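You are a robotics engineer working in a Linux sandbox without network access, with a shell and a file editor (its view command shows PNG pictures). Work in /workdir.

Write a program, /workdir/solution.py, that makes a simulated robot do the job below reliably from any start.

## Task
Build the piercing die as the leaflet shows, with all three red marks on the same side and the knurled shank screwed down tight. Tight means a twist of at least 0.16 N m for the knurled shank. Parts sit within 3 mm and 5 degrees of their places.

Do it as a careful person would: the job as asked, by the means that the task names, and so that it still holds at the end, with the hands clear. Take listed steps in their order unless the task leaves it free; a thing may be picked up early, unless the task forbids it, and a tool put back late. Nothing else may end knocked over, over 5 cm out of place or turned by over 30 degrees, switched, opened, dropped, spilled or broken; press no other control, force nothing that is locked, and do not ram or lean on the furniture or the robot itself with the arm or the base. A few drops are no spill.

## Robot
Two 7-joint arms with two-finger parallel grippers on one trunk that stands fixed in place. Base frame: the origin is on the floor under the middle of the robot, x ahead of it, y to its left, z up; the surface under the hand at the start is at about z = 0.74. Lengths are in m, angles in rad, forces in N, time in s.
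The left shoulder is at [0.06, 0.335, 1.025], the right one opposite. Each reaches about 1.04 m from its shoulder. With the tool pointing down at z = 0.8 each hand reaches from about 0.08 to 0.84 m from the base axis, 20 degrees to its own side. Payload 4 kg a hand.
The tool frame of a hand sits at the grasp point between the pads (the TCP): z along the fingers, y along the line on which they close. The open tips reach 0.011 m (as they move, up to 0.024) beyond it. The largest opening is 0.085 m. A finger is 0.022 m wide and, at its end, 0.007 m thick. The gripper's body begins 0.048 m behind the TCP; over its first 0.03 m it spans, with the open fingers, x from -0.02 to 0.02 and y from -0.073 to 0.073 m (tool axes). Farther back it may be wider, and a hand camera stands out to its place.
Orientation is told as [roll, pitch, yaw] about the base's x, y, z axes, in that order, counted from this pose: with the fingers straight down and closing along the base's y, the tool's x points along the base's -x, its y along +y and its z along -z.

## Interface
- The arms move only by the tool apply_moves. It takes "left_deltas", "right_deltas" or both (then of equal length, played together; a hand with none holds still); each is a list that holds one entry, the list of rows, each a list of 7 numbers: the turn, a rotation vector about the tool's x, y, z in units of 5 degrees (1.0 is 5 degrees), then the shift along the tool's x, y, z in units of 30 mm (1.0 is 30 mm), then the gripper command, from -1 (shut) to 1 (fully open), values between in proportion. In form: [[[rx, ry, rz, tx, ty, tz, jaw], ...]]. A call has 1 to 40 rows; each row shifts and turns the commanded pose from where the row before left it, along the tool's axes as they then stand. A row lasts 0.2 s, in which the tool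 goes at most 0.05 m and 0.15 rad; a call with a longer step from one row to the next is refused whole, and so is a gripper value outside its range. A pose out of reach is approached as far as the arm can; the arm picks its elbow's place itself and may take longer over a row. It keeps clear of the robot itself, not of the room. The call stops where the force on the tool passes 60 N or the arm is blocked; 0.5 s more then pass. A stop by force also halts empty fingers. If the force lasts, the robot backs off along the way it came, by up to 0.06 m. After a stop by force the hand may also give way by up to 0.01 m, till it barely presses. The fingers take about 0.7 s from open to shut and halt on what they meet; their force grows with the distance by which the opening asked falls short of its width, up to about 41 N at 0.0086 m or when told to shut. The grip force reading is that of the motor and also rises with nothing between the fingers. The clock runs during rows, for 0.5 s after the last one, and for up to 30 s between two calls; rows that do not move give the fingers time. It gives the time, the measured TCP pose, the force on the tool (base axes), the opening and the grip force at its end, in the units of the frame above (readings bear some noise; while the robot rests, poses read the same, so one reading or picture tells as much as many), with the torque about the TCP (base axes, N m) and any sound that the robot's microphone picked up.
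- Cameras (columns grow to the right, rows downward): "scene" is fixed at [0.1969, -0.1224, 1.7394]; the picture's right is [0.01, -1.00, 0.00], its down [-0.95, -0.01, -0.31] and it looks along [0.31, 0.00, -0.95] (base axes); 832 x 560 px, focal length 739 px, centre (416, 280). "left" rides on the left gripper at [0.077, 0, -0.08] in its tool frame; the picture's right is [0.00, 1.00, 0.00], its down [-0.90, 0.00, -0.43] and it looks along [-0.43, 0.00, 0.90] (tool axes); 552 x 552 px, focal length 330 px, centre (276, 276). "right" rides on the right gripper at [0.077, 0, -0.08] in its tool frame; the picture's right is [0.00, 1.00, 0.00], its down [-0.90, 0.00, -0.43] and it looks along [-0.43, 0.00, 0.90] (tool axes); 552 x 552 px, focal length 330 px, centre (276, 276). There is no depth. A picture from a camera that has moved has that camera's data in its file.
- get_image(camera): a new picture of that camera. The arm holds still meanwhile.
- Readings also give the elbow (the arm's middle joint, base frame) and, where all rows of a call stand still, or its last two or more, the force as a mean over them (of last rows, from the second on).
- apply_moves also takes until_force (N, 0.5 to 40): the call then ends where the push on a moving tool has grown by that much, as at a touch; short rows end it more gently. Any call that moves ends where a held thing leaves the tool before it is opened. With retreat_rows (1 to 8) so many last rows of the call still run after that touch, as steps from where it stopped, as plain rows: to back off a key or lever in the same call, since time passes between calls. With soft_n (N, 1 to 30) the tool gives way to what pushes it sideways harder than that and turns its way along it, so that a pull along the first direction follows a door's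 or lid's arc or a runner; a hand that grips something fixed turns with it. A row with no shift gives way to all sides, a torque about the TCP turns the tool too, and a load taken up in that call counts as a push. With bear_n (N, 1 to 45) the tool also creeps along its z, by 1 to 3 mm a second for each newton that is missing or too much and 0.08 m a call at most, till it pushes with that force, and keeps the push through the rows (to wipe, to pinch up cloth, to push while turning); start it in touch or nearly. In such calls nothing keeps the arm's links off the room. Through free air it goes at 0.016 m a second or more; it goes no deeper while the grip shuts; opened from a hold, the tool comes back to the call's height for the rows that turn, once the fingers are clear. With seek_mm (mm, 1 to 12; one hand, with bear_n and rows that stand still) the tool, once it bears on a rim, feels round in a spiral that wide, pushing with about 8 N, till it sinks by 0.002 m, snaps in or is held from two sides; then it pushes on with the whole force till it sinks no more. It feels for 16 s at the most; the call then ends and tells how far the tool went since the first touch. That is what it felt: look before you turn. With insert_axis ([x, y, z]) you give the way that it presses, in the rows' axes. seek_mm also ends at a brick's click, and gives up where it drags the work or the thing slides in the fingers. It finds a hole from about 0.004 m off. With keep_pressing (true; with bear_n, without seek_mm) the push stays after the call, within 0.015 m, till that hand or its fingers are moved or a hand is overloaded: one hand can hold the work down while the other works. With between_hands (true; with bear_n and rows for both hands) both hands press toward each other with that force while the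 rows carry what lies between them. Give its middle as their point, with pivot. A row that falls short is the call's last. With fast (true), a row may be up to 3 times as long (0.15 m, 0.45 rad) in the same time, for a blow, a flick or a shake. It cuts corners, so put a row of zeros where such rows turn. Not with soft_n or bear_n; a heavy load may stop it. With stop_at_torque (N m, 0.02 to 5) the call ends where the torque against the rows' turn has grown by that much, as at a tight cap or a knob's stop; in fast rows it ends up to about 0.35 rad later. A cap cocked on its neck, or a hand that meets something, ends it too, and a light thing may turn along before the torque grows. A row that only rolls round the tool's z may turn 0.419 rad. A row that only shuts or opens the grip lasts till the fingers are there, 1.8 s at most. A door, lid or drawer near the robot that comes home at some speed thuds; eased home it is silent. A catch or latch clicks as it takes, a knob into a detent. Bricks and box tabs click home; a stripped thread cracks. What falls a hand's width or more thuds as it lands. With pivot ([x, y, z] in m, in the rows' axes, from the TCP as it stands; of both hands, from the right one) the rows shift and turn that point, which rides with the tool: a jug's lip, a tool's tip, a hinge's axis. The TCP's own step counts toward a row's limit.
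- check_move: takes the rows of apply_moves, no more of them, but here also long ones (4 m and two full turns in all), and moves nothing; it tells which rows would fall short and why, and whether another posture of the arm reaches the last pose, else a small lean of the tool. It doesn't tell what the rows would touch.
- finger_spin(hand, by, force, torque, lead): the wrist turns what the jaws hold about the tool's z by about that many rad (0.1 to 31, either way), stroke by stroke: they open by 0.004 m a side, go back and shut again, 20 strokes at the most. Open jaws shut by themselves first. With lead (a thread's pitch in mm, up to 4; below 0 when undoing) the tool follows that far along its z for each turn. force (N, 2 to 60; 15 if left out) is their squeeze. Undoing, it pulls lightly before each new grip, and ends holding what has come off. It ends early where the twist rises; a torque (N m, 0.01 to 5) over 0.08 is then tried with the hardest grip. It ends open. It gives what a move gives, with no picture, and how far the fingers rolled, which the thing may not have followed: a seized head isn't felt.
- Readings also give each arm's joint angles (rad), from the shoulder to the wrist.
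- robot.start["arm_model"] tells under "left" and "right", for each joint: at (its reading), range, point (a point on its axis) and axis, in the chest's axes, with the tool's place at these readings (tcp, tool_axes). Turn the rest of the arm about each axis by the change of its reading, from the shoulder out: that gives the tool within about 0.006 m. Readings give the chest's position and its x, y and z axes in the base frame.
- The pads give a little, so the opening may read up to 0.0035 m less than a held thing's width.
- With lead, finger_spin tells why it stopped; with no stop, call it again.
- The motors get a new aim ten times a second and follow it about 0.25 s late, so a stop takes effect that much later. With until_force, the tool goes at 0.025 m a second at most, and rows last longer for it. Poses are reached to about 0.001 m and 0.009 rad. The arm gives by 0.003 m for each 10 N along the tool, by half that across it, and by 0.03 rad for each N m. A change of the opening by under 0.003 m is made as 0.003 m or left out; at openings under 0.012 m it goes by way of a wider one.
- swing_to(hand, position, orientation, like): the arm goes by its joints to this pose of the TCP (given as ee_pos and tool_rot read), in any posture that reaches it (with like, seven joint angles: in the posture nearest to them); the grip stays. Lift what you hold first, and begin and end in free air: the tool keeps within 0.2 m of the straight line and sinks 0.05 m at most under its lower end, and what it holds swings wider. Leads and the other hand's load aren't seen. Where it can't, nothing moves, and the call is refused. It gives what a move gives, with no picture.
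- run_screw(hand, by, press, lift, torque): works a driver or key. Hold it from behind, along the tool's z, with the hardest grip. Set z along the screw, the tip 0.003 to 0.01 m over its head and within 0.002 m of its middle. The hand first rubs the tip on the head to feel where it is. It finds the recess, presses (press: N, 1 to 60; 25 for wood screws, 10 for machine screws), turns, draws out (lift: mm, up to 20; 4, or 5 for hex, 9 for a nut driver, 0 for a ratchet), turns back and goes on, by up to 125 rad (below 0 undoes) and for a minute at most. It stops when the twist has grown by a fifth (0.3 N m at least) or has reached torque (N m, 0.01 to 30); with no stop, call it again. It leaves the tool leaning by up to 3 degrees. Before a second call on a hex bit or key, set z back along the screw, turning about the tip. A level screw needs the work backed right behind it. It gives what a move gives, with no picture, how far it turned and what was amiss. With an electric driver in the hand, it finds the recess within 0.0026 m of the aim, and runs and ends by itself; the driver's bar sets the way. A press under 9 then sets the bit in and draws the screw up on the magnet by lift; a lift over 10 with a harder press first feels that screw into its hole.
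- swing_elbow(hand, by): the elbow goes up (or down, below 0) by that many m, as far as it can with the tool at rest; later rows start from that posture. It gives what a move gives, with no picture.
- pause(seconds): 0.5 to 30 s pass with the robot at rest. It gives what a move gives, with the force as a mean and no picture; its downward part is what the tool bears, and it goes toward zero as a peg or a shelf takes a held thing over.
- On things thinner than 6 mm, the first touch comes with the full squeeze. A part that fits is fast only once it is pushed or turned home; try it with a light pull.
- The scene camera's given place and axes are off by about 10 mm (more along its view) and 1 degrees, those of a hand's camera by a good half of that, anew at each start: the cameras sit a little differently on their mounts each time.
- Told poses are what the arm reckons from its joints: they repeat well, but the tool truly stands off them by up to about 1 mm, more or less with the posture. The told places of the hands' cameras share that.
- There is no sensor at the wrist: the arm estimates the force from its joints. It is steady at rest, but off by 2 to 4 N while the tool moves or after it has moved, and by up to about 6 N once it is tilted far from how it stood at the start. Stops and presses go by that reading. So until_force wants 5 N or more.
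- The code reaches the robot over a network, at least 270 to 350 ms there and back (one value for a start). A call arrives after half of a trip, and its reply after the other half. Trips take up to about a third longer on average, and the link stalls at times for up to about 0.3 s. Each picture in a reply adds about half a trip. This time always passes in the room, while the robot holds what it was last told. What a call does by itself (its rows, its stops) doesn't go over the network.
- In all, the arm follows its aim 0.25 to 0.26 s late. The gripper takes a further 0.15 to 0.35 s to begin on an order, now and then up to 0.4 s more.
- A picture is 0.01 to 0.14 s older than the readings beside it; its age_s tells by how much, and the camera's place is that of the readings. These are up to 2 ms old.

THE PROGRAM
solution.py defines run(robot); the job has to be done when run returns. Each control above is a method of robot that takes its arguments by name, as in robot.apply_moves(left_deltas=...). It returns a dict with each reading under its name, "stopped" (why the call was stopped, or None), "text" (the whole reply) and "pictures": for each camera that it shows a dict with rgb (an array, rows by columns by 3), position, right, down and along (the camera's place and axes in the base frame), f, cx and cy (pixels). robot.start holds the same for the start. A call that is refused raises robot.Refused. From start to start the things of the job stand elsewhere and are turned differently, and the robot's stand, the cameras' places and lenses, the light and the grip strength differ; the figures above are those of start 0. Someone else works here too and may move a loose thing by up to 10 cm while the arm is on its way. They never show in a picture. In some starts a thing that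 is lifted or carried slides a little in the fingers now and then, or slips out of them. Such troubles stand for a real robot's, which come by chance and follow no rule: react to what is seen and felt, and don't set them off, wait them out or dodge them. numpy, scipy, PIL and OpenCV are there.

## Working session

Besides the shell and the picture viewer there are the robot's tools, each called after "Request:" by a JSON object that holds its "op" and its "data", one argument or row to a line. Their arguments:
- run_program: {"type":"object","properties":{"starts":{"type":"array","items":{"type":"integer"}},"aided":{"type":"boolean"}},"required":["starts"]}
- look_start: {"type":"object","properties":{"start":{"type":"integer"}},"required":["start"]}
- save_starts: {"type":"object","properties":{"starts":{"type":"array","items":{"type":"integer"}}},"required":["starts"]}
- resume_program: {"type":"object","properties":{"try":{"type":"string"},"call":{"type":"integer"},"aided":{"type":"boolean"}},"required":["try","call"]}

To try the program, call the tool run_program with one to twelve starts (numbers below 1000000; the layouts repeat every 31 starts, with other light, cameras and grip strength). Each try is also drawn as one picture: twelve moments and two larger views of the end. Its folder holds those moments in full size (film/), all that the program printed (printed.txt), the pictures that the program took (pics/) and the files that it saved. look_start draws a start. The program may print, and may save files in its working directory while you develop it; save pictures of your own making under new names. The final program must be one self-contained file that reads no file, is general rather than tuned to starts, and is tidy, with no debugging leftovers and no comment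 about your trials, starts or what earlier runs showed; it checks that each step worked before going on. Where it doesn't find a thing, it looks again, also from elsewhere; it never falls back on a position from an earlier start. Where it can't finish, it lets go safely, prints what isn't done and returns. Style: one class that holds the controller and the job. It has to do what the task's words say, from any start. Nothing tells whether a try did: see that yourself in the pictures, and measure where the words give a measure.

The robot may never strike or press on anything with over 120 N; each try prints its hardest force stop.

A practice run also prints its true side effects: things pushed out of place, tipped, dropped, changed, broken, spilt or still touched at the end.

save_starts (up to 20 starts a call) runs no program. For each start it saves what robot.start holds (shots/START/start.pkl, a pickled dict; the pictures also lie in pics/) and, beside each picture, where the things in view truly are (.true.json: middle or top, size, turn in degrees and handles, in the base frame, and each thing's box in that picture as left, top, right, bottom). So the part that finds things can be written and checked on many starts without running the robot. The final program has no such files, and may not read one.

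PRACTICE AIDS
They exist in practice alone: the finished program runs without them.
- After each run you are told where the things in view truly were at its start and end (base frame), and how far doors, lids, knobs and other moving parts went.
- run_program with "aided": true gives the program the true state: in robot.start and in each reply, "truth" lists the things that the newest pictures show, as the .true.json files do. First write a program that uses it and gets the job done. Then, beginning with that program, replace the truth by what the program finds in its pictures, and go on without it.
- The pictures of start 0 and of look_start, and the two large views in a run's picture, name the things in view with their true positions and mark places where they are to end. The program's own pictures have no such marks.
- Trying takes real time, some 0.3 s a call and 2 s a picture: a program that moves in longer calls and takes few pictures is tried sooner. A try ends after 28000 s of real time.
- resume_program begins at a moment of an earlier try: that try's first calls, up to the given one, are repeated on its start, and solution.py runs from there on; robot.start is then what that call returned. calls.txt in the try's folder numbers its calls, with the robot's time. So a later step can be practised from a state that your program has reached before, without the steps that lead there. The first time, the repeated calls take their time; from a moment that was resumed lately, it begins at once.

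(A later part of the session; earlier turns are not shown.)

Request:
{"op": "run_program", "data": {
  "starts": [104729,224737,350377,479909,611953,746773,882377,15485,32452,49979,67867,86028],
  "aided": false
}}

```text
start 104729: the program ran to its end; ended at 704 s after 258 calls; force stops 0; side effects: none; picture: runs/030_start104729/film.png
truly, at the start (base frame, m): guide pillar middle [0.712, 0.27, 0.806], turned -75.0 degrees; die spring middle [0.745, 0.142, 0.789], turned -75.0 degrees; guide bush middle [0.646, 0.253, 0.774], turned -75.0 degrees; guide pillar middle [0.727, 0.212, 0.806], turned -75.0 degrees; die spring middle [0.68, 0.125, 0.789], turned -75.0 degrees; guide bush middle [0.664, 0.187, 0.774], turned -75.0 degrees; die block middle [0.497, -0.263, 0.774], turned -104.0 degrees; die insert middle [0.565, -0.265, 0.774], turned -104.0 degrees; piercing punch middle [0.612, -0.277, 0.77], turned -104.0 degrees; die insert middle [0.553, -0.312, 0.774], turned -104.0 degrees; piercing punch middle [0.6, -0.324, 0.77], turned -104.0 degrees; die insert middle [0.541, -0.358, 0.774], turned -104.0 degrees; piercing punch middle [0.588, -0.37, 0.77], turned -104.0 degrees; upper die shoe middle [0.71, -0.056, 0.77], turned -90.0 degrees; knurled shank middle [0.764, -0.327, 0.769], turned -170.0 degrees; punch board middle [0.532, -0.329, 0.752], turned -104.0 degrees
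truly, at the end (base frame, m): guide pillar middle [0.58, -0.116, 0.808], turned -120.0 degrees; die spring middle [0.58, 0.016, 0.797], turned -90.0 degrees; guide bush middle [0.581, -0.116, 0.842], turned -105.0 degrees; guide pillar middle [0.58, 0.016, 0.808], turned -90.0 degrees; die spring middle [0.58, -0.117, 0.797], turned -105.0 degrees; guide bush middle [0.58, 0.016, 0.842], turned -90.0 degrees; die block middle [0.58, -0.05, 0.772], turned -90.0 degrees; upper die shoe middle [0.58, -0.051, 0.836], turned -90.0 degrees; knurled shank middle [0.58, -0.051, 0.867], turned 176.0 degrees; punch board middle [0.532, -0.329, 0.752], turned -104.0 degrees
The die is built and the shank is tight.

start 224737: the program ran to its end; ended at 639 s after 253 calls; force stops 0; side effects: none; picture: runs/030_start224737/film.png
truly, at the start (base frame, m): guide pillar middle [0.451, 0.311, 0.806], turned -80.0 degrees; die spring middle [0.475, 0.181, 0.789], turned -80.0 degrees; guide bush middle [0.384, 0.299, 0.774], turned -80.0 degrees; guide pillar middle [0.462, 0.252, 0.806], turned -80.0 degrees; die spring middle [0.408, 0.169, 0.789], turned -80.0 degrees; guide bush middle [0.396, 0.232, 0.774], turned -80.0 degrees; die block middle [0.538, -0.22, 0.774], turned -88.0 degrees; die insert middle [0.603, -0.202, 0.774], turned -88.0 degrees; piercing punch middle [0.651, -0.2, 0.77], turned -88.0 degrees; die insert middle [0.605, -0.25, 0.774], turned -88.0 degrees; piercing punch middle [0.653, -0.248, 0.77], turned -88.0 degrees; die insert middle [0.607, -0.298, 0.774], turned -88.0 degrees; piercing punch middle [0.655, -0.296, 0.77], turned -88.0 degrees; upper die shoe middle [0.69, 0.057, 0.77], turned -71.0 degrees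; knurled shank middle [0.346, -0.253, 0.769], turned -63.0 degrees; punch board middle [0.59, -0.273, 0.752], turned -88.0 degrees
truly, at the end (base frame, m): guide pillar middle [0.53, -0.066, 0.808], turned -121.0 degrees; die spring middle [0.529, 0.066, 0.797], turned -89.0 degrees; guide bush middle [0.53, -0.066, 0.842], turned -120.0 degrees; guide pillar middle [0.53, 0.066, 0.808], turned -106.0 degrees; die spring middle [0.53, -0.066, 0.797], turned -105.0 degrees; guide bush middle [0.529, 0.066, 0.842], turned -90.0 degrees; die block middle [0.53, 0.0, 0.772], turned -90.0 degrees; die insert middle [0.513, 0.0, 0.772], turned -90.0 degrees; upper die shoe middle [0.529, 0.001, 0.836], turned -90.0 degrees; knurled shank middle [0.529, 0.001, 0.867], turned -62.0 degrees; pillar board middle [0.43, 0.236, 0.75], turned -80.0 degrees; punch board middle [0.59, -0.273, 0.752], turned -88.0 degrees
The die is built and the shank is tight.

start 350377: the program ran to its end; ended at 714 s after 256 calls; force stops 0; side effects: none; picture: runs/030_start350377/film.png
truly, at the start (base frame, m): guide pillar middle [0.519, 0.324, 0.806], turned -69.0 degrees; die spring middle [0.565, 0.201, 0.789], turned -69.0 degrees; guide bush middle [0.455, 0.3, 0.774], turned -69.0 degrees; guide pillar middle [0.54, 0.268, 0.806], turned -69.0 degrees; die spring middle [0.502, 0.177, 0.789], turned -69.0 degrees; guide bush middle [0.479, 0.237, 0.774], turned -69.0 degrees; die block middle [0.506, -0.17, 0.774], turned -96.0 degrees; die insert middle [0.573, -0.162, 0.774], turned -96.0 degrees; piercing punch middle [0.621, -0.166, 0.77], turned -96.0 degrees; die insert middle [0.568, -0.21, 0.774], turned -96.0 degrees; piercing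 punch middle [0.616, -0.214, 0.77], turned -96.0 degrees; die insert middle [0.564, -0.257, 0.774], turned -96.0 degrees; piercing punch middle [0.611, -0.262, 0.77], turned -96.0 degrees; upper die shoe middle [0.745, -0.068, 0.77], turned -98.0 degrees; knurled shank middle [0.74, -0.242, 0.769], turned 80.0 degrees; pillar board middle [0.512, 0.247, 0.75], turned -69.0 degrees
truly, at the end (base frame, m): guide pillar middle [0.631, -0.066, 0.808], turned -105.0 degrees; guide bush middle [0.631, -0.067, 0.842], turned -90.0 degrees; guide pillar middle [0.63, 0.066, 0.808], turned -91.0 degrees; guide bush middle [0.629, 0.066, 0.842], turned -89.0 degrees; die block middle [0.63, 0.0, 0.772], turned -90.0 degrees; piercing punch middle [0.639, -0.015, 0.83], turned -75.0 degrees; piercing punch middle [0.613, -0.001, 0.83], turned -98.0 degrees; piercing punch middle [0.638, 0.014, 0.83], turned -42.0 degrees; upper die shoe middle [0.63, -0.001, 0.836], turned -89.0 degrees; knurled shank middle [0.63, -0.001, 0.867], turned 57.0 degrees; pillar board middle [0.512, 0.247, 0.75], turned -69.0 degrees; punch board middle [0.55, -0.23, 0.752], turned -96.0 degrees
The die is built and the shank is tight.

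start 479909: the program ran to its end; ended at 741 s after 270 calls; force stops 0; side effects: none; picture: runs/030_start479909/film.png
truly, at the start (base frame, m): guide pillar middle [0.678, 0.237, 0.806], turned -92.0 degrees; die spring middle [0.673, 0.105, 0.789], turned -92.0 degrees; guide bush middle [0.611, 0.24, 0.774], turned -92.0 degrees; guide pillar middle [0.676, 0.177, 0.806], turned -92.0 degrees; die spring middle [0.605, 0.108, 0.789], turned -92.0 degrees; guide bush middle [0.608, 0.172, 0.774], turned -92.0 degrees; die block middle [0.655, -0.262, 0.774], turned -87.0 degrees; die insert middle [0.72, -0.244, 0.774], turned -87.0 degrees; piercing punch middle [0.768, -0.242, 0.77], turned -87.0 degrees; die insert middle [0.722, -0.292, 0.774], turned -87.0 degrees; piercing punch middle [0.77, -0.29, 0.77], turned -87.0 degrees; die insert middle [0.724, -0.34, 0.774], turned -87.0 degrees; piercing punch middle [0.772, -0.338, 0.77], turned -87.0 degrees; upper die shoe middle [0.781, -0.097, 0.77], turned -85.0 degrees; knurled shank middle [0.553, -0.336, 0.769], turned -78.0 degrees; punch board middle [0.707, -0.315, 0.752], turned -87.0 degrees
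truly, at the end (base frame, m): guide pillar middle [0.63, -0.116, 0.808], turned -135.0 degrees; guide bush middle [0.63, -0.116, 0.842], turned -126.0 degrees; guide pillar middle [0.63, 0.016, 0.808], turned -106.0 degrees; guide bush middle [0.63, 0.016, 0.842], turned -102.0 degrees; die block middle [0.63, -0.05, 0.772], turned -90.0 degrees; upper die shoe middle [0.63, -0.05, 0.836], turned -90.0 degrees; knurled shank middle [0.63, -0.05, 0.867], turned -64.0 degrees; punch board middle [0.707, -0.315, 0.752], turned -87.0 degrees
Trying again: the guide bush is not where it was.
The die is built and the shank is tight.

start 611953: the program ran to its end; ended at 722 s after 255 calls; force stops 0; side effects: none; picture: runs/030_start611953/film.png
truly, at the start (base frame, m): guide pillar middle [0.741, 0.239, 0.806], turned -102.0 degrees; die spring middle [0.714, 0.11, 0.789], turned -102.0 degrees; guide bush middle [0.674, 0.253, 0.774], turned -102.0 degrees; guide pillar middle [0.728, 0.18, 0.806], turned -102.0 degrees; die spring middle [0.647, 0.123, 0.789], turned -102.0 degrees; guide bush middle [0.66, 0.186, 0.774], turned -102.0 degrees; die block middle [0.541, -0.257, 0.774], turned -84.0 degrees; die insert middle [0.605, -0.235, 0.774], turned -84.0 degrees; piercing punch middle [0.652, -0.23, 0.77], turned -84.0 degrees; die insert middle [0.61, -0.283, 0.774], turned -84.0 degrees; piercing punch middle [0.658, -0.277, 0.77], turned -84.0 degrees; die insert middle [0.615, -0.33, 0.774], turned -84.0 degrees; piercing punch middle [0.663, -0.325, 0.77], turned -84.0 degrees; upper die shoe middle [0.765, -0.068, 0.77], turned -100.0 degrees; knurled shank middle [0.79, -0.28, 0.769], turned 175.0 degrees; punch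 board middle [0.596, -0.306, 0.752], turned -84.0 degrees
truly, at the end (base frame, m): guide pillar middle [0.63, -0.116, 0.808], turned -135.0 degrees; guide bush middle [0.63, -0.116, 0.842], turned -135.0 degrees; guide pillar middle [0.63, 0.016, 0.808], turned -121.0 degrees; guide bush middle [0.63, 0.016, 0.842], turned -120.0 degrees; die block middle [0.63, -0.05, 0.772], turned -90.0 degrees; piercing punch middle [0.639, -0.065, 0.83], turned -58.0 degrees; piercing punch middle [0.614, -0.05, 0.83], turned -89.0 degrees; upper die shoe middle [0.631, -0.05, 0.836], turned -90.0 degrees; knurled shank middle [0.631, -0.05, 0.867], turned 178.0 degrees; punch board middle [0.596, -0.306, 0.752], turned -84.0 degrees
The die is built and the shank is tight.

start 746773: the program ran to its end; ended at 843 s after 292 calls; force stops 0; side effects: none; picture: runs/030_start746773/film.png
truly, at the start (base frame, m): guide pillar middle [0.625, 0.241, 0.806], turned -126.0 degrees; die spring middle [0.548, 0.134, 0.789], turned -126.0 degrees; guide bush middle [0.57, 0.281, 0.774], turned -126.0 degrees; guide pillar middle [0.59, 0.192, 0.806], turned -126.0 degrees; die spring middle [0.493, 0.174, 0.789], turned -126.0 degrees; guide bush middle [0.53, 0.226, 0.774], turned -126.0 degrees; die block middle [0.604, -0.235, 0.774], turned -99.0 degrees; die insert middle [0.672, -0.231, 0.774], turned -99.0 degrees; piercing punch middle [0.719, -0.239, 0.77], turned -99.0 degrees; die insert middle [0.664, -0.279, 0.774], turned -99.0 degrees; piercing punch middle [0.711, -0.287, 0.77], turned -99.0 degrees; die insert middle [0.656, -0.326, 0.774], turned -99.0 degrees; piercing punch middle [0.703, -0.334, 0.77], turned -99.0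 degrees; upper die shoe middle [0.748, -0.048, 0.77], turned -88.0 degrees; knurled shank middle [0.497, -0.443, 0.762], turned -95.0 degrees; punch board middle [0.645, -0.298, 0.752], turned -99.0 degrees
truly, at the end (base frame, m): guide pillar middle [0.631, -0.116, 0.808], turned -166.0 degrees; die spring middle [0.63, 0.016, 0.797], turned -134.0 degrees; guide bush middle [0.631, -0.116, 0.842], turned -164.0 degrees; guide pillar middle [0.629, 0.016, 0.808], turned -135.0 degrees; die spring middle [0.63, -0.116, 0.797], turned -165.0 degrees; guide bush middle [0.629, 0.016, 0.842], turned -133.0 degrees; die block middle [0.63, -0.05, 0.772], turned -90.0 degrees; piercing punch middle [0.639, -0.065, 0.83], turned -70.0 degrees; piercing punch middle [0.638, -0.036, 0.83], turned -39.0 degrees; upper die shoe middle [0.63, -0.05, 0.836], turned -89.0 degrees; knurled shank middle [0.63, -0.05, 0.867], turned -82.0 degrees; punch board middle [0.645, -0.298, 0.752], turned -99.0 degrees; pillar board middle [0.556, 0.204, 0.75], turned -126.0 degrees
The die is built and the shank is tight.

start 882377: the program ran to its end; ended at 669 s after 255 calls; force stops 0; side effects: none; picture: runs/030_start882377/film.png
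truly, at the start (base frame, m): guide pillar middle [0.547, 0.229, 0.806], turned -91.0 degrees; die spring middle [0.544, 0.097, 0.789], turned -91.0 degrees; guide bush middle [0.479, 0.231, 0.774], turned -91.0 degrees; guide pillar middle [0.545, 0.169, 0.806], turned -91.0 degrees; die spring middle [0.476, 0.099, 0.789], turned -91.0 degrees; guide bush middle [0.477, 0.163, 0.774], turned -91.0 degrees; die block middle [0.382, -0.292, 0.774], turned -55.0 degrees; die insert middle [0.427, -0.241, 0.774], turned -55.0 degrees; piercing punch middle [0.466, -0.214, 0.77], turned -55.0 degrees; die insert middle [0.455, -0.281, 0.774], turned -55.0 degrees; piercing punch middle [0.494, -0.253, 0.77], turned -55.0 degrees; die insert middle [0.483, -0.32, 0.774], turned -55.0 degrees; piercing punch middle [0.522, -0.292, 0.77], turned -55.0 degrees; upper die shoe middle [0.662, -0.02, 0.77], turned -111.0 degrees; knurled shank middle [0.657, -0.253, 0.769], turned 99.0 degrees; punch board middle [0.454, -0.308, 0.752], turned -55.0 degrees
truly, at the end (base frame, m): guide pillar middle [0.53, -0.116, 0.808], turned -120.0 degrees; die spring middle [0.53, 0.016, 0.797], turned -82.0 degrees; guide bush middle [0.53, -0.116, 0.842], turned -120.0 degrees; guide pillar middle [0.53, 0.016, 0.808], turned -106.0 degrees; die spring middle [0.53, -0.116, 0.797], turned -105.0 degrees; guide bush middle [0.53, 0.017, 0.842], turned -106.0 degrees; die block middle [0.53, -0.05, 0.772], turned -90.0 degrees; piercing punch middle [0.538, -0.064, 0.83], turned -49.0 degrees; die insert middle [0.513, -0.05, 0.772], turned -61.0 degrees; piercing punch middle [0.513, -0.049, 0.83], turned -56.0 degrees; piercing punch middle [0.539, -0.035, 0.83], turned 2.0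 degrees; upper die shoe middle [0.53, -0.049, 0.836], turned -90.0 degrees; knurled shank middle [0.53, -0.049, 0.867], turned 114.0 degrees; punch board middle [0.454, -0.308, 0.752], turned -55.0 degrees; pillar board middle [0.511, 0.16, 0.75], turned -91.0 degrees
The die is built and the shank is tight.

start 15485: the program ran to its end; ended at 1023 s after 367 calls; force stops 0; side effects: none; picture: runs/030_start15485/film.png
truly, at the start (base frame, m): guide pillar middle [0.586, 0.386, 0.806], turned -71.0 degrees; die spring middle [0.629, 0.261, 0.789], turned -71.0 degrees; guide bush middle [0.521, 0.364, 0.774], turned -71.0 degrees; guide pillar middle [0.605, 0.329, 0.806], turned -71.0 degrees; die spring middle [0.565, 0.239, 0.789], turned -71.0 degrees; guide bush middle [0.544, 0.299, 0.774], turned -71.0 degrees; die block middle [0.542, -0.144, 0.774], turned -83.0 degrees; die insert middle [0.605, -0.121, 0.774], turned -83.0 degrees; piercing punch middle [0.653, -0.115, 0.77], turned -83.0 degrees; die insert middle [0.611, -0.169, 0.774], turned -83.0 degrees; piercing punch middle [0.659, -0.163, 0.77], turned -83.0 degrees; die insert middle [0.617, -0.216, 0.774], turned -83.0 degrees; piercing punch middle [0.665, -0.21, 0.77], turned -83.0 degrees; upper die shoe middle [0.66, 0.08, 0.77], turned -95.0 degrees; knurled shank middle [0.407, -0.082, 0.769], turned -45.0 degrees; punch board middle [0.598, -0.192, 0.752], turned -83.0 degrees
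truly, at the end (base frame, m): guide pillar middle [0.53, -0.016, 0.808], turned -105.0 degrees; die spring middle [0.53, 0.116, 0.797], turned -90.0 degrees; guide bush middle [0.53, -0.017, 0.842], turned -105.0 degrees; guide pillar middle [0.53, 0.116, 0.808], turned -106.0 degrees; die spring middle [0.529, -0.017, 0.797], turned -91.0 degrees; guide bush middle [0.53, 0.116, 0.842], turned -90.0 degrees; die block middle [0.53, 0.05, 0.772], turned -90.0 degrees; die insert middle [0.538, 0.035, 0.772], turned -54.0 degrees; die insert middle [0.513, 0.05, 0.772], turned -105.0 degrees; piercing punch middle [0.538, 0.034, 0.83], turned -102.0 degrees; die insert middle [0.538, 0.064, 0.772], turned -35.0 degrees; piercing punch middle [0.539, 0.064, 0.83], turned -30.0 degrees; upper die shoe middle [0.53, 0.049, 0.836], turned -90.0 degrees; knurled shank middle [0.53, 0.049, 0.867], turned -63.0 degrees; pillar board middle [0.576, 0.309, 0.75], turned -71.0 degrees; punch board middle [0.598, -0.192, 0.752], turned -83.0 degrees
Trying again: the piercing punch slipped out of the fingers.
Trying again: the piercing punch is not where it was.
Trying again: the piercing punch is not where it was.
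Trying again: the piercing punch is not where it was.
Trying again: the piercing punch is not where it was.
Trying again: the piercing punch is not where it was.
Trying again: the piercing punch is not where it was.
The die is built and the shank is tight.

start 32452: the program ran to its end; ended at 720 s after 270 calls; force stops 0; side effects: none; picture: runs/030_start32452/film.png
truly, at the start (base frame, m): guide pillar middle [0.587, 0.255, 0.806], turned -117.0 degrees; die spring middle [0.527, 0.138, 0.789], turned -117.0 degrees; guide bush middle [0.527, 0.287, 0.774], turned -117.0 degrees; guide pillar middle [0.56, 0.202, 0.806], turned -117.0 degrees; die spring middle [0.466, 0.169, 0.789], turned -117.0 degrees; guide bush middle [0.496, 0.226, 0.774], turned -117.0 degrees; die block middle [0.546, -0.264, 0.774], turned -102.0 degrees; die insert middle [0.614, -0.263, 0.774], turned -102.0 degrees; piercing punch middle [0.661, -0.274, 0.77], turned -102.0 degrees; die insert middle [0.604, -0.31, 0.774], turned -102.0 degrees; piercing punch middle [0.651, -0.32, 0.77], turned -102.0 degrees; die insert middle [0.594, -0.357, 0.774], turned -102.0 degrees; piercing punch middle [0.641, -0.367, 0.77], turned -102.0 degrees; upper die shoe middle [0.699, -0.03, 0.77], turned -86.0 degrees; knurled shank middle [0.768, -0.335, 0.769], turned -59.0 degrees; pillar board middle [0.525, 0.209, 0.75], turned -117.0 degrees
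truly, at the end (base frame, m): guide pillar middle [0.58, -0.116, 0.808], turned -150.0 degrees; die spring middle [0.579, 0.016, 0.797], turned -119.0 degrees; guide bush middle [0.579, -0.116, 0.842], turned -151.0 degrees; guide pillar middle [0.58, 0.016, 0.808], turned -135.0 degrees; die spring middle [0.579, -0.116, 0.797], turned -132.0 degrees; guide bush middle [0.58, 0.016, 0.842], turned -135.0 degrees; die block middle [0.58, -0.05, 0.772], turned -90.0 degrees; die insert middle [0.563, -0.05, 0.772], turned -105.0 degrees; upper die shoe middle [0.58, -0.05, 0.836], turned -91.0 degrees; knurled shank middle [0.58, -0.05, 0.867], turned -65.0 degrees; punch board middle [0.584, -0.329, 0.752], turned -102.0 degrees; pillar board middle [0.525, 0.209, 0.75], turned -117.0 degrees
Trying again: the die spring slipped out of the fingers.
The die is built and the shank is tight.

start 49979: the program ran to its end; ended at 743 s after 255 calls; force stops 0; side effects: none; picture: runs/030_start49979/film.png
truly, at the start (base frame, m): guide pillar middle [0.763, 0.256, 0.806], turned -97.0 degrees; die spring middle [0.747, 0.125, 0.789], turned -97.0 degrees; guide bush middle [0.696, 0.264, 0.774], turned -97.0 degrees; guide pillar middle [0.756, 0.197, 0.806], turned -97.0 degrees; die spring middle [0.68, 0.133, 0.789], turned -97.0 degrees; guide bush middle [0.688, 0.197, 0.774], turned -97.0 degrees; die block middle [0.641, -0.21, 0.774], turned -93.0 degrees; die insert middle [0.707, -0.198, 0.774], turned -93.0 degrees; piercing punch middle [0.755, -0.201, 0.77], turned -93.0 degrees; die insert middle [0.705, -0.246, 0.774], turned -93.0 degrees; piercing punch middle [0.753, -0.249, 0.77], turned -93.0 degrees; die insert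 middle [0.702, -0.294, 0.774], turned -93.0 degrees; piercing punch middle [0.75, -0.297, 0.77], turned -93.0 degrees; upper die shoe middle [0.754, -0.026, 0.77], turned -96.0 degrees; knurled shank middle [0.412, -0.155, 0.769], turned 126.0 degrees; lower die shoe middle [0.63, -0.05, 0.754], turned -90.0 degrees
truly, at the end (base frame, m): guide pillar middle [0.63, -0.116, 0.808], turned -135.0 degrees; die spring middle [0.63, 0.016, 0.797], turned -104.0 degrees; guide bush middle [0.631, -0.115, 0.842], turned -134.0 degrees; guide pillar middle [0.63, 0.016, 0.808], turned -121.0 degrees; die spring middle [0.63, -0.115, 0.797], turned -121.0 degrees; guide bush middle [0.63, 0.016, 0.842], turned -119.0 degrees; die block middle [0.63, -0.05, 0.772], turned -90.0 degrees; piercing punch middle [0.639, -0.064, 0.83], turned -73.0 degrees; die insert middle [0.613, -0.05, 0.772], turned -106.0 degrees; upper die shoe middle [0.63, -0.049, 0.836], turned -89.0 degrees; knurled shank middle [0.63, -0.049, 0.867], turned 129.0 degrees; punch board middle [0.688, -0.267, 0.752], turned -93.0 degrees
The die is built and the shank is tight.

start 67867: the program ran to its end; ended at 678 s after 253 calls; force stops 0; side effects: none; picture: runs/030_start67867/film.png
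truly, at the start (base frame, m): guide pillar middle [0.727, 0.359, 0.806], turned -109.0 degrees; die spring middle [0.683, 0.234, 0.789], turned -109.0 degrees; guide bush middle [0.662, 0.381, 0.774], turned -109.0 degrees; guide pillar middle [0.707, 0.302, 0.806], turned -109.0 degrees; die spring middle [0.619, 0.256, 0.789], turned -109.0 degrees; guide bush middle [0.64, 0.317, 0.774], turned -109.0 degrees; die block middle [0.552, -0.143, 0.774], turned -88.0 degrees; die insert middle [0.617, -0.125, 0.774], turned -88.0 degrees; piercing punch middle [0.665, -0.124, 0.77], turned -88.0 degrees; die insert middle [0.619, -0.173, 0.774], turned -88.0 degrees; piercing punch middle [0.667, -0.172, 0.77], turned -88.0 degrees; die insert middle [0.62, -0.221, 0.774], turned -88.0 degrees; piercing punch middle [0.668, -0.22, 0.77], turned -88.0 degrees; upper die shoe middle [0.729, 0.028, 0.77], turned -73.0 degrees; knurled shank middle [0.542, -0.378, 0.763], turned -114.0 degrees; punch board middle [0.603, -0.196, 0.752], turned -88.0 degrees
truly, at the end (base frame, m): guide pillar middle [0.58, -0.016, 0.808], turned -134.0 degrees; die spring middle [0.581, 0.116, 0.797], turned -136.0 degrees; guide bush middle [0.58, -0.016, 0.842], turned -150.0 degrees; guide pillar middle [0.58, 0.116, 0.808], turned -135.0 degrees; die spring middle [0.58, -0.017, 0.797], turned -136.0 degrees; guide bush middle [0.58, 0.115, 0.842], turned -133.0 degrees; die block middle [0.58, 0.05, 0.772], turned -90.0 degrees; upper die shoe middle [0.58, 0.049, 0.836], turned -90.0 degrees; knurled shank middle [0.58, 0.049, 0.867], turned -104.0 degrees; pillar board middle [0.672, 0.304, 0.75], turned -109.0 degrees; punch board middle [0.603, -0.196, 0.752], turned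 -88.0 degrees
The die is built and the shank is tight.

start 86028: the program ran to its end; ended at 747 s after 268 calls; force stops 0; side effects: none; picture: runs/030_start86028/film.png
truly, at the start (base frame, m): guide pillar middle [0.571, 0.342, 0.806], turned -64.0 degrees; die spring middle [0.628, 0.223, 0.789], turned -64.0 degrees; guide bush middle [0.51, 0.313, 0.774], turned -64.0 degrees; guide pillar middle [0.597, 0.288, 0.806], turned -64.0 degrees; die spring middle [0.567, 0.194, 0.789], turned -64.0 degrees; guide bush middle [0.539, 0.251, 0.774], turned -64.0 degrees; die block middle [0.631, -0.204, 0.774], turned -83.0 degrees; die insert middle [0.694, -0.181, 0.774], turned -83.0 degrees; piercing punch middle [0.742, -0.174, 0.77], turned -83.0 degrees; die insert middle [0.7, -0.228, 0.774], turned -83.0 degrees; piercing punch middle [0.748, -0.222, 0.77], turned -83.0 degrees; die insert middle [0.707, -0.276, 0.774], turned -83.0 degrees; piercing punch middle [0.754, -0.27, 0.77], turned -83.0 degrees; upper die shoe middle [0.801, -0.01, 0.77], turned -101.0 degrees; knurled shank middle [0.55, -0.281, 0.769], turned -85.0 degrees; pillar board middle [0.571, 0.264, 0.75], turned -64.0 degrees
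truly, at the end (base frame, m): guide pillar middle [0.63, -0.066, 0.808], turned -91.0 degrees; guide bush middle [0.63, -0.066, 0.842], turned -90.0 degrees; guide pillar middle [0.63, 0.066, 0.808], turned -90.0 degrees; guide bush middle [0.63, 0.066, 0.842], turned -87.0 degrees; die block middle [0.63, 0.0, 0.772], turned -90.0 degrees; piercing punch middle [0.639, -0.016, 0.83], turned -61.0 degrees; upper die shoe middle [0.63, -0.001, 0.836], turned -90.0 degrees; knurled shank middle [0.63, -0.001, 0.867], turned -63.0 degrees; pillar board middle [0.571, 0.264, 0.75], turned -64.0 degrees; punch board middle [0.687, -0.252, 0.752], turned -83.0 degrees
Trying again: the guide bush is not where it was.
The die is built and the shank is tight.
```

```bash
cd /workdir; md5sum solution.py dev/final_v6.py; ls runs | tail -13; ls runs/030_start15485; ls runs/030_start15485/pics | wc -l; ls runs/030_start15485/pics | tail -5; grep -n get_image runs/030_start15485/calls.txt | tail -62 | cut -c1-70 | tr '\n' '|'
```

```text
a36608eabd48126f5f805e0cf4936590  solution.py
a36608eabd48126f5f805e0cf4936590  dev/final_v6.py
029_start59
030_start104729
030_start15485
030_start224737
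030_start32452
030_start350377
030_start479909
030_start49979
030_start611953
030_start67867
030_start746773
030_start86028
030_start882377
calls.txt
film
film.png
pics
printed.txt
solution.py
208
409_left.png
412_left.json
412_left.png
414_left.json
414_left.png
136:136 328.9 s get_image|141:141 339.6 s get_image|145:145 350.9 s get_image|149:149 356.2 s get_image|151:151 360.6 s get_image|156:156 370.8 s get_image|160:160 379.6 s get_image|164:164 384.9 s get_image|169:169 395.6 s get_image|173:173 402.7 s get_image|177:177 407.9 s get_image|182:182 419.3 s get_image|186:186 427.0 s get_image|191:191 438.9 s get_image|197:197 450.2 s get_image|199:199 456.6 s get_image|203:203 480.2 s get_image|213:213 501.0 s get_image|215:215 505.1 s get_image|219:219 517.3 s get_image|221:221 524.3 s get_image|225:225 538.0 s get_image|227:227 542.1 s get_image|231:231 553.5 s get_image|233:233 561.3 s get_image|237:237 574.4 s get_image|239:239 578.5 s get_image|243:243 590.7 s get_image|245:245 598.5 s get_image|249:249 611.5 s get_image|251:251 615.8 s get_image|255:255 628.6 s get_image|257:257 636.2 s get_image|261:261 649.3 s get_image|263:263 653.4 s get_image|267:267 665.5 s get_image|269:269 673.4 s get_image|273:273 686.5 s get_image|275:275 690.6 s get_image|279:279 703.7 s get_image|281:281 711.2 s get_image|285:285 724.8 s get_image|287:287 729.0 s get_image|294:294 752.5 s get_image|299:299 766.0 s get_image|303:303 773.2 s get_image|309:309 786.3 s get_image|314:314 796.4 s get_image|318:318 804.4 s get_image|322:322 809.5 s get_image|327:327 820.7 s get_image|331:331 828.4 s get_image|333:333 837.2 s get_image|334:334 837.8 s get_image|337:337 843.1 s get_image|342:342 853.4 s get_image|346:346 860.5 s get_image|349:349 871.3 s get_image|355:355 949.5 s get_image|361:361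 1004.2 s get_image|364:364 1010.1 s get_image|366:366 1016.5 s get_image|
```

```bash
cd /workdir; md5sum solution.py dev/final_v6.py; ls runs | tail -15; ls runs/030_start15485 runs/030_start15485/pics | head -120; cat runs/030_start15485/printed.txt
```

```text
a36608eabd48126f5f805e0cf4936590  solution.py
a36608eabd48126f5f805e0cf4936590  dev/final_v6.py
029_start53
029_start58
029_start59
030_start104729
030_start15485
030_start224737
030_start32452
030_start350377
030_start479909
030_start49979
030_start611953
030_start67867
030_start746773
030_start86028
030_start882377
runs/030_start15485:
calls.txt
film
film.png
pics
printed.txt
solution.py

runs/030_start15485/pics:
000_left.json
000_left.png
000_right.json
000_right.png
000_scene.json
000_scene.png
007_scene.json
007_scene.png
011_right.json
011_right.png
014_right.json
014_right.png
021_right.json
021_right.png
024_right.json
024_right.png
026_right.json
026_right.png
030_left.json
030_left.png
033_left.json
033_left.png
035_left.json
035_left.png
038_left.json
038_left.png
040_left.json
040_left.png
043_left.json
043_left.png
046_left.json
046_left.png
048_left.json
048_left.png
053_right.json
053_right.png
055_right.json
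055_right.png
058_right.json
058_right.png
060_right.json
060_right.png
064_right.json
064_right.png
070_right.json
070_right.png
075_right.json
075_right.png
078_right.json
078_right.png
085_right.json
085_right.png
090_right.json
090_right.png
093_right.json
093_right.png
100_right.json
100_right.png
105_right.json
105_right.png
108_right.json
108_right.png
114_right.json
114_right.png
118_right.json
118_right.png
123_left.json
123_left.png
129_left.json
129_left.png
133_left.json
133_left.png
136_left.json
136_left.png
142_left.json
142_left.png
147_left.json
147_left.png
150_left.json
150_left.png
155_left.json
155_left.png
160_left.json
160_left.png
164_left.json
164_left.png
170_left.json
170_left.png
175_left.json
175_left.png
179_left.json
179_left.png
181_left.json
181_left.png
187_left.json
187_left.png
191_left.json
191_left.png
195_left.json
195_left.png
201_left.json
201_left.png
205_left.json
205_left.png
209_left.json
209_left.png
215_left.json
215_left.png
219_left.json
219_left.png
225_right.json
Trying again: the piercing punch slipped out of the fingers.
Trying again: the piercing punch is not where it was.
Trying again: the piercing punch is not where it was.
Trying again: the piercing punch is not where it was.
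Trying again: the piercing punch is not where it was.
Trying again: the piercing punch is not where it was.
Trying again: the piercing punch is not where it was.
The die is built and the shank is tight.
```

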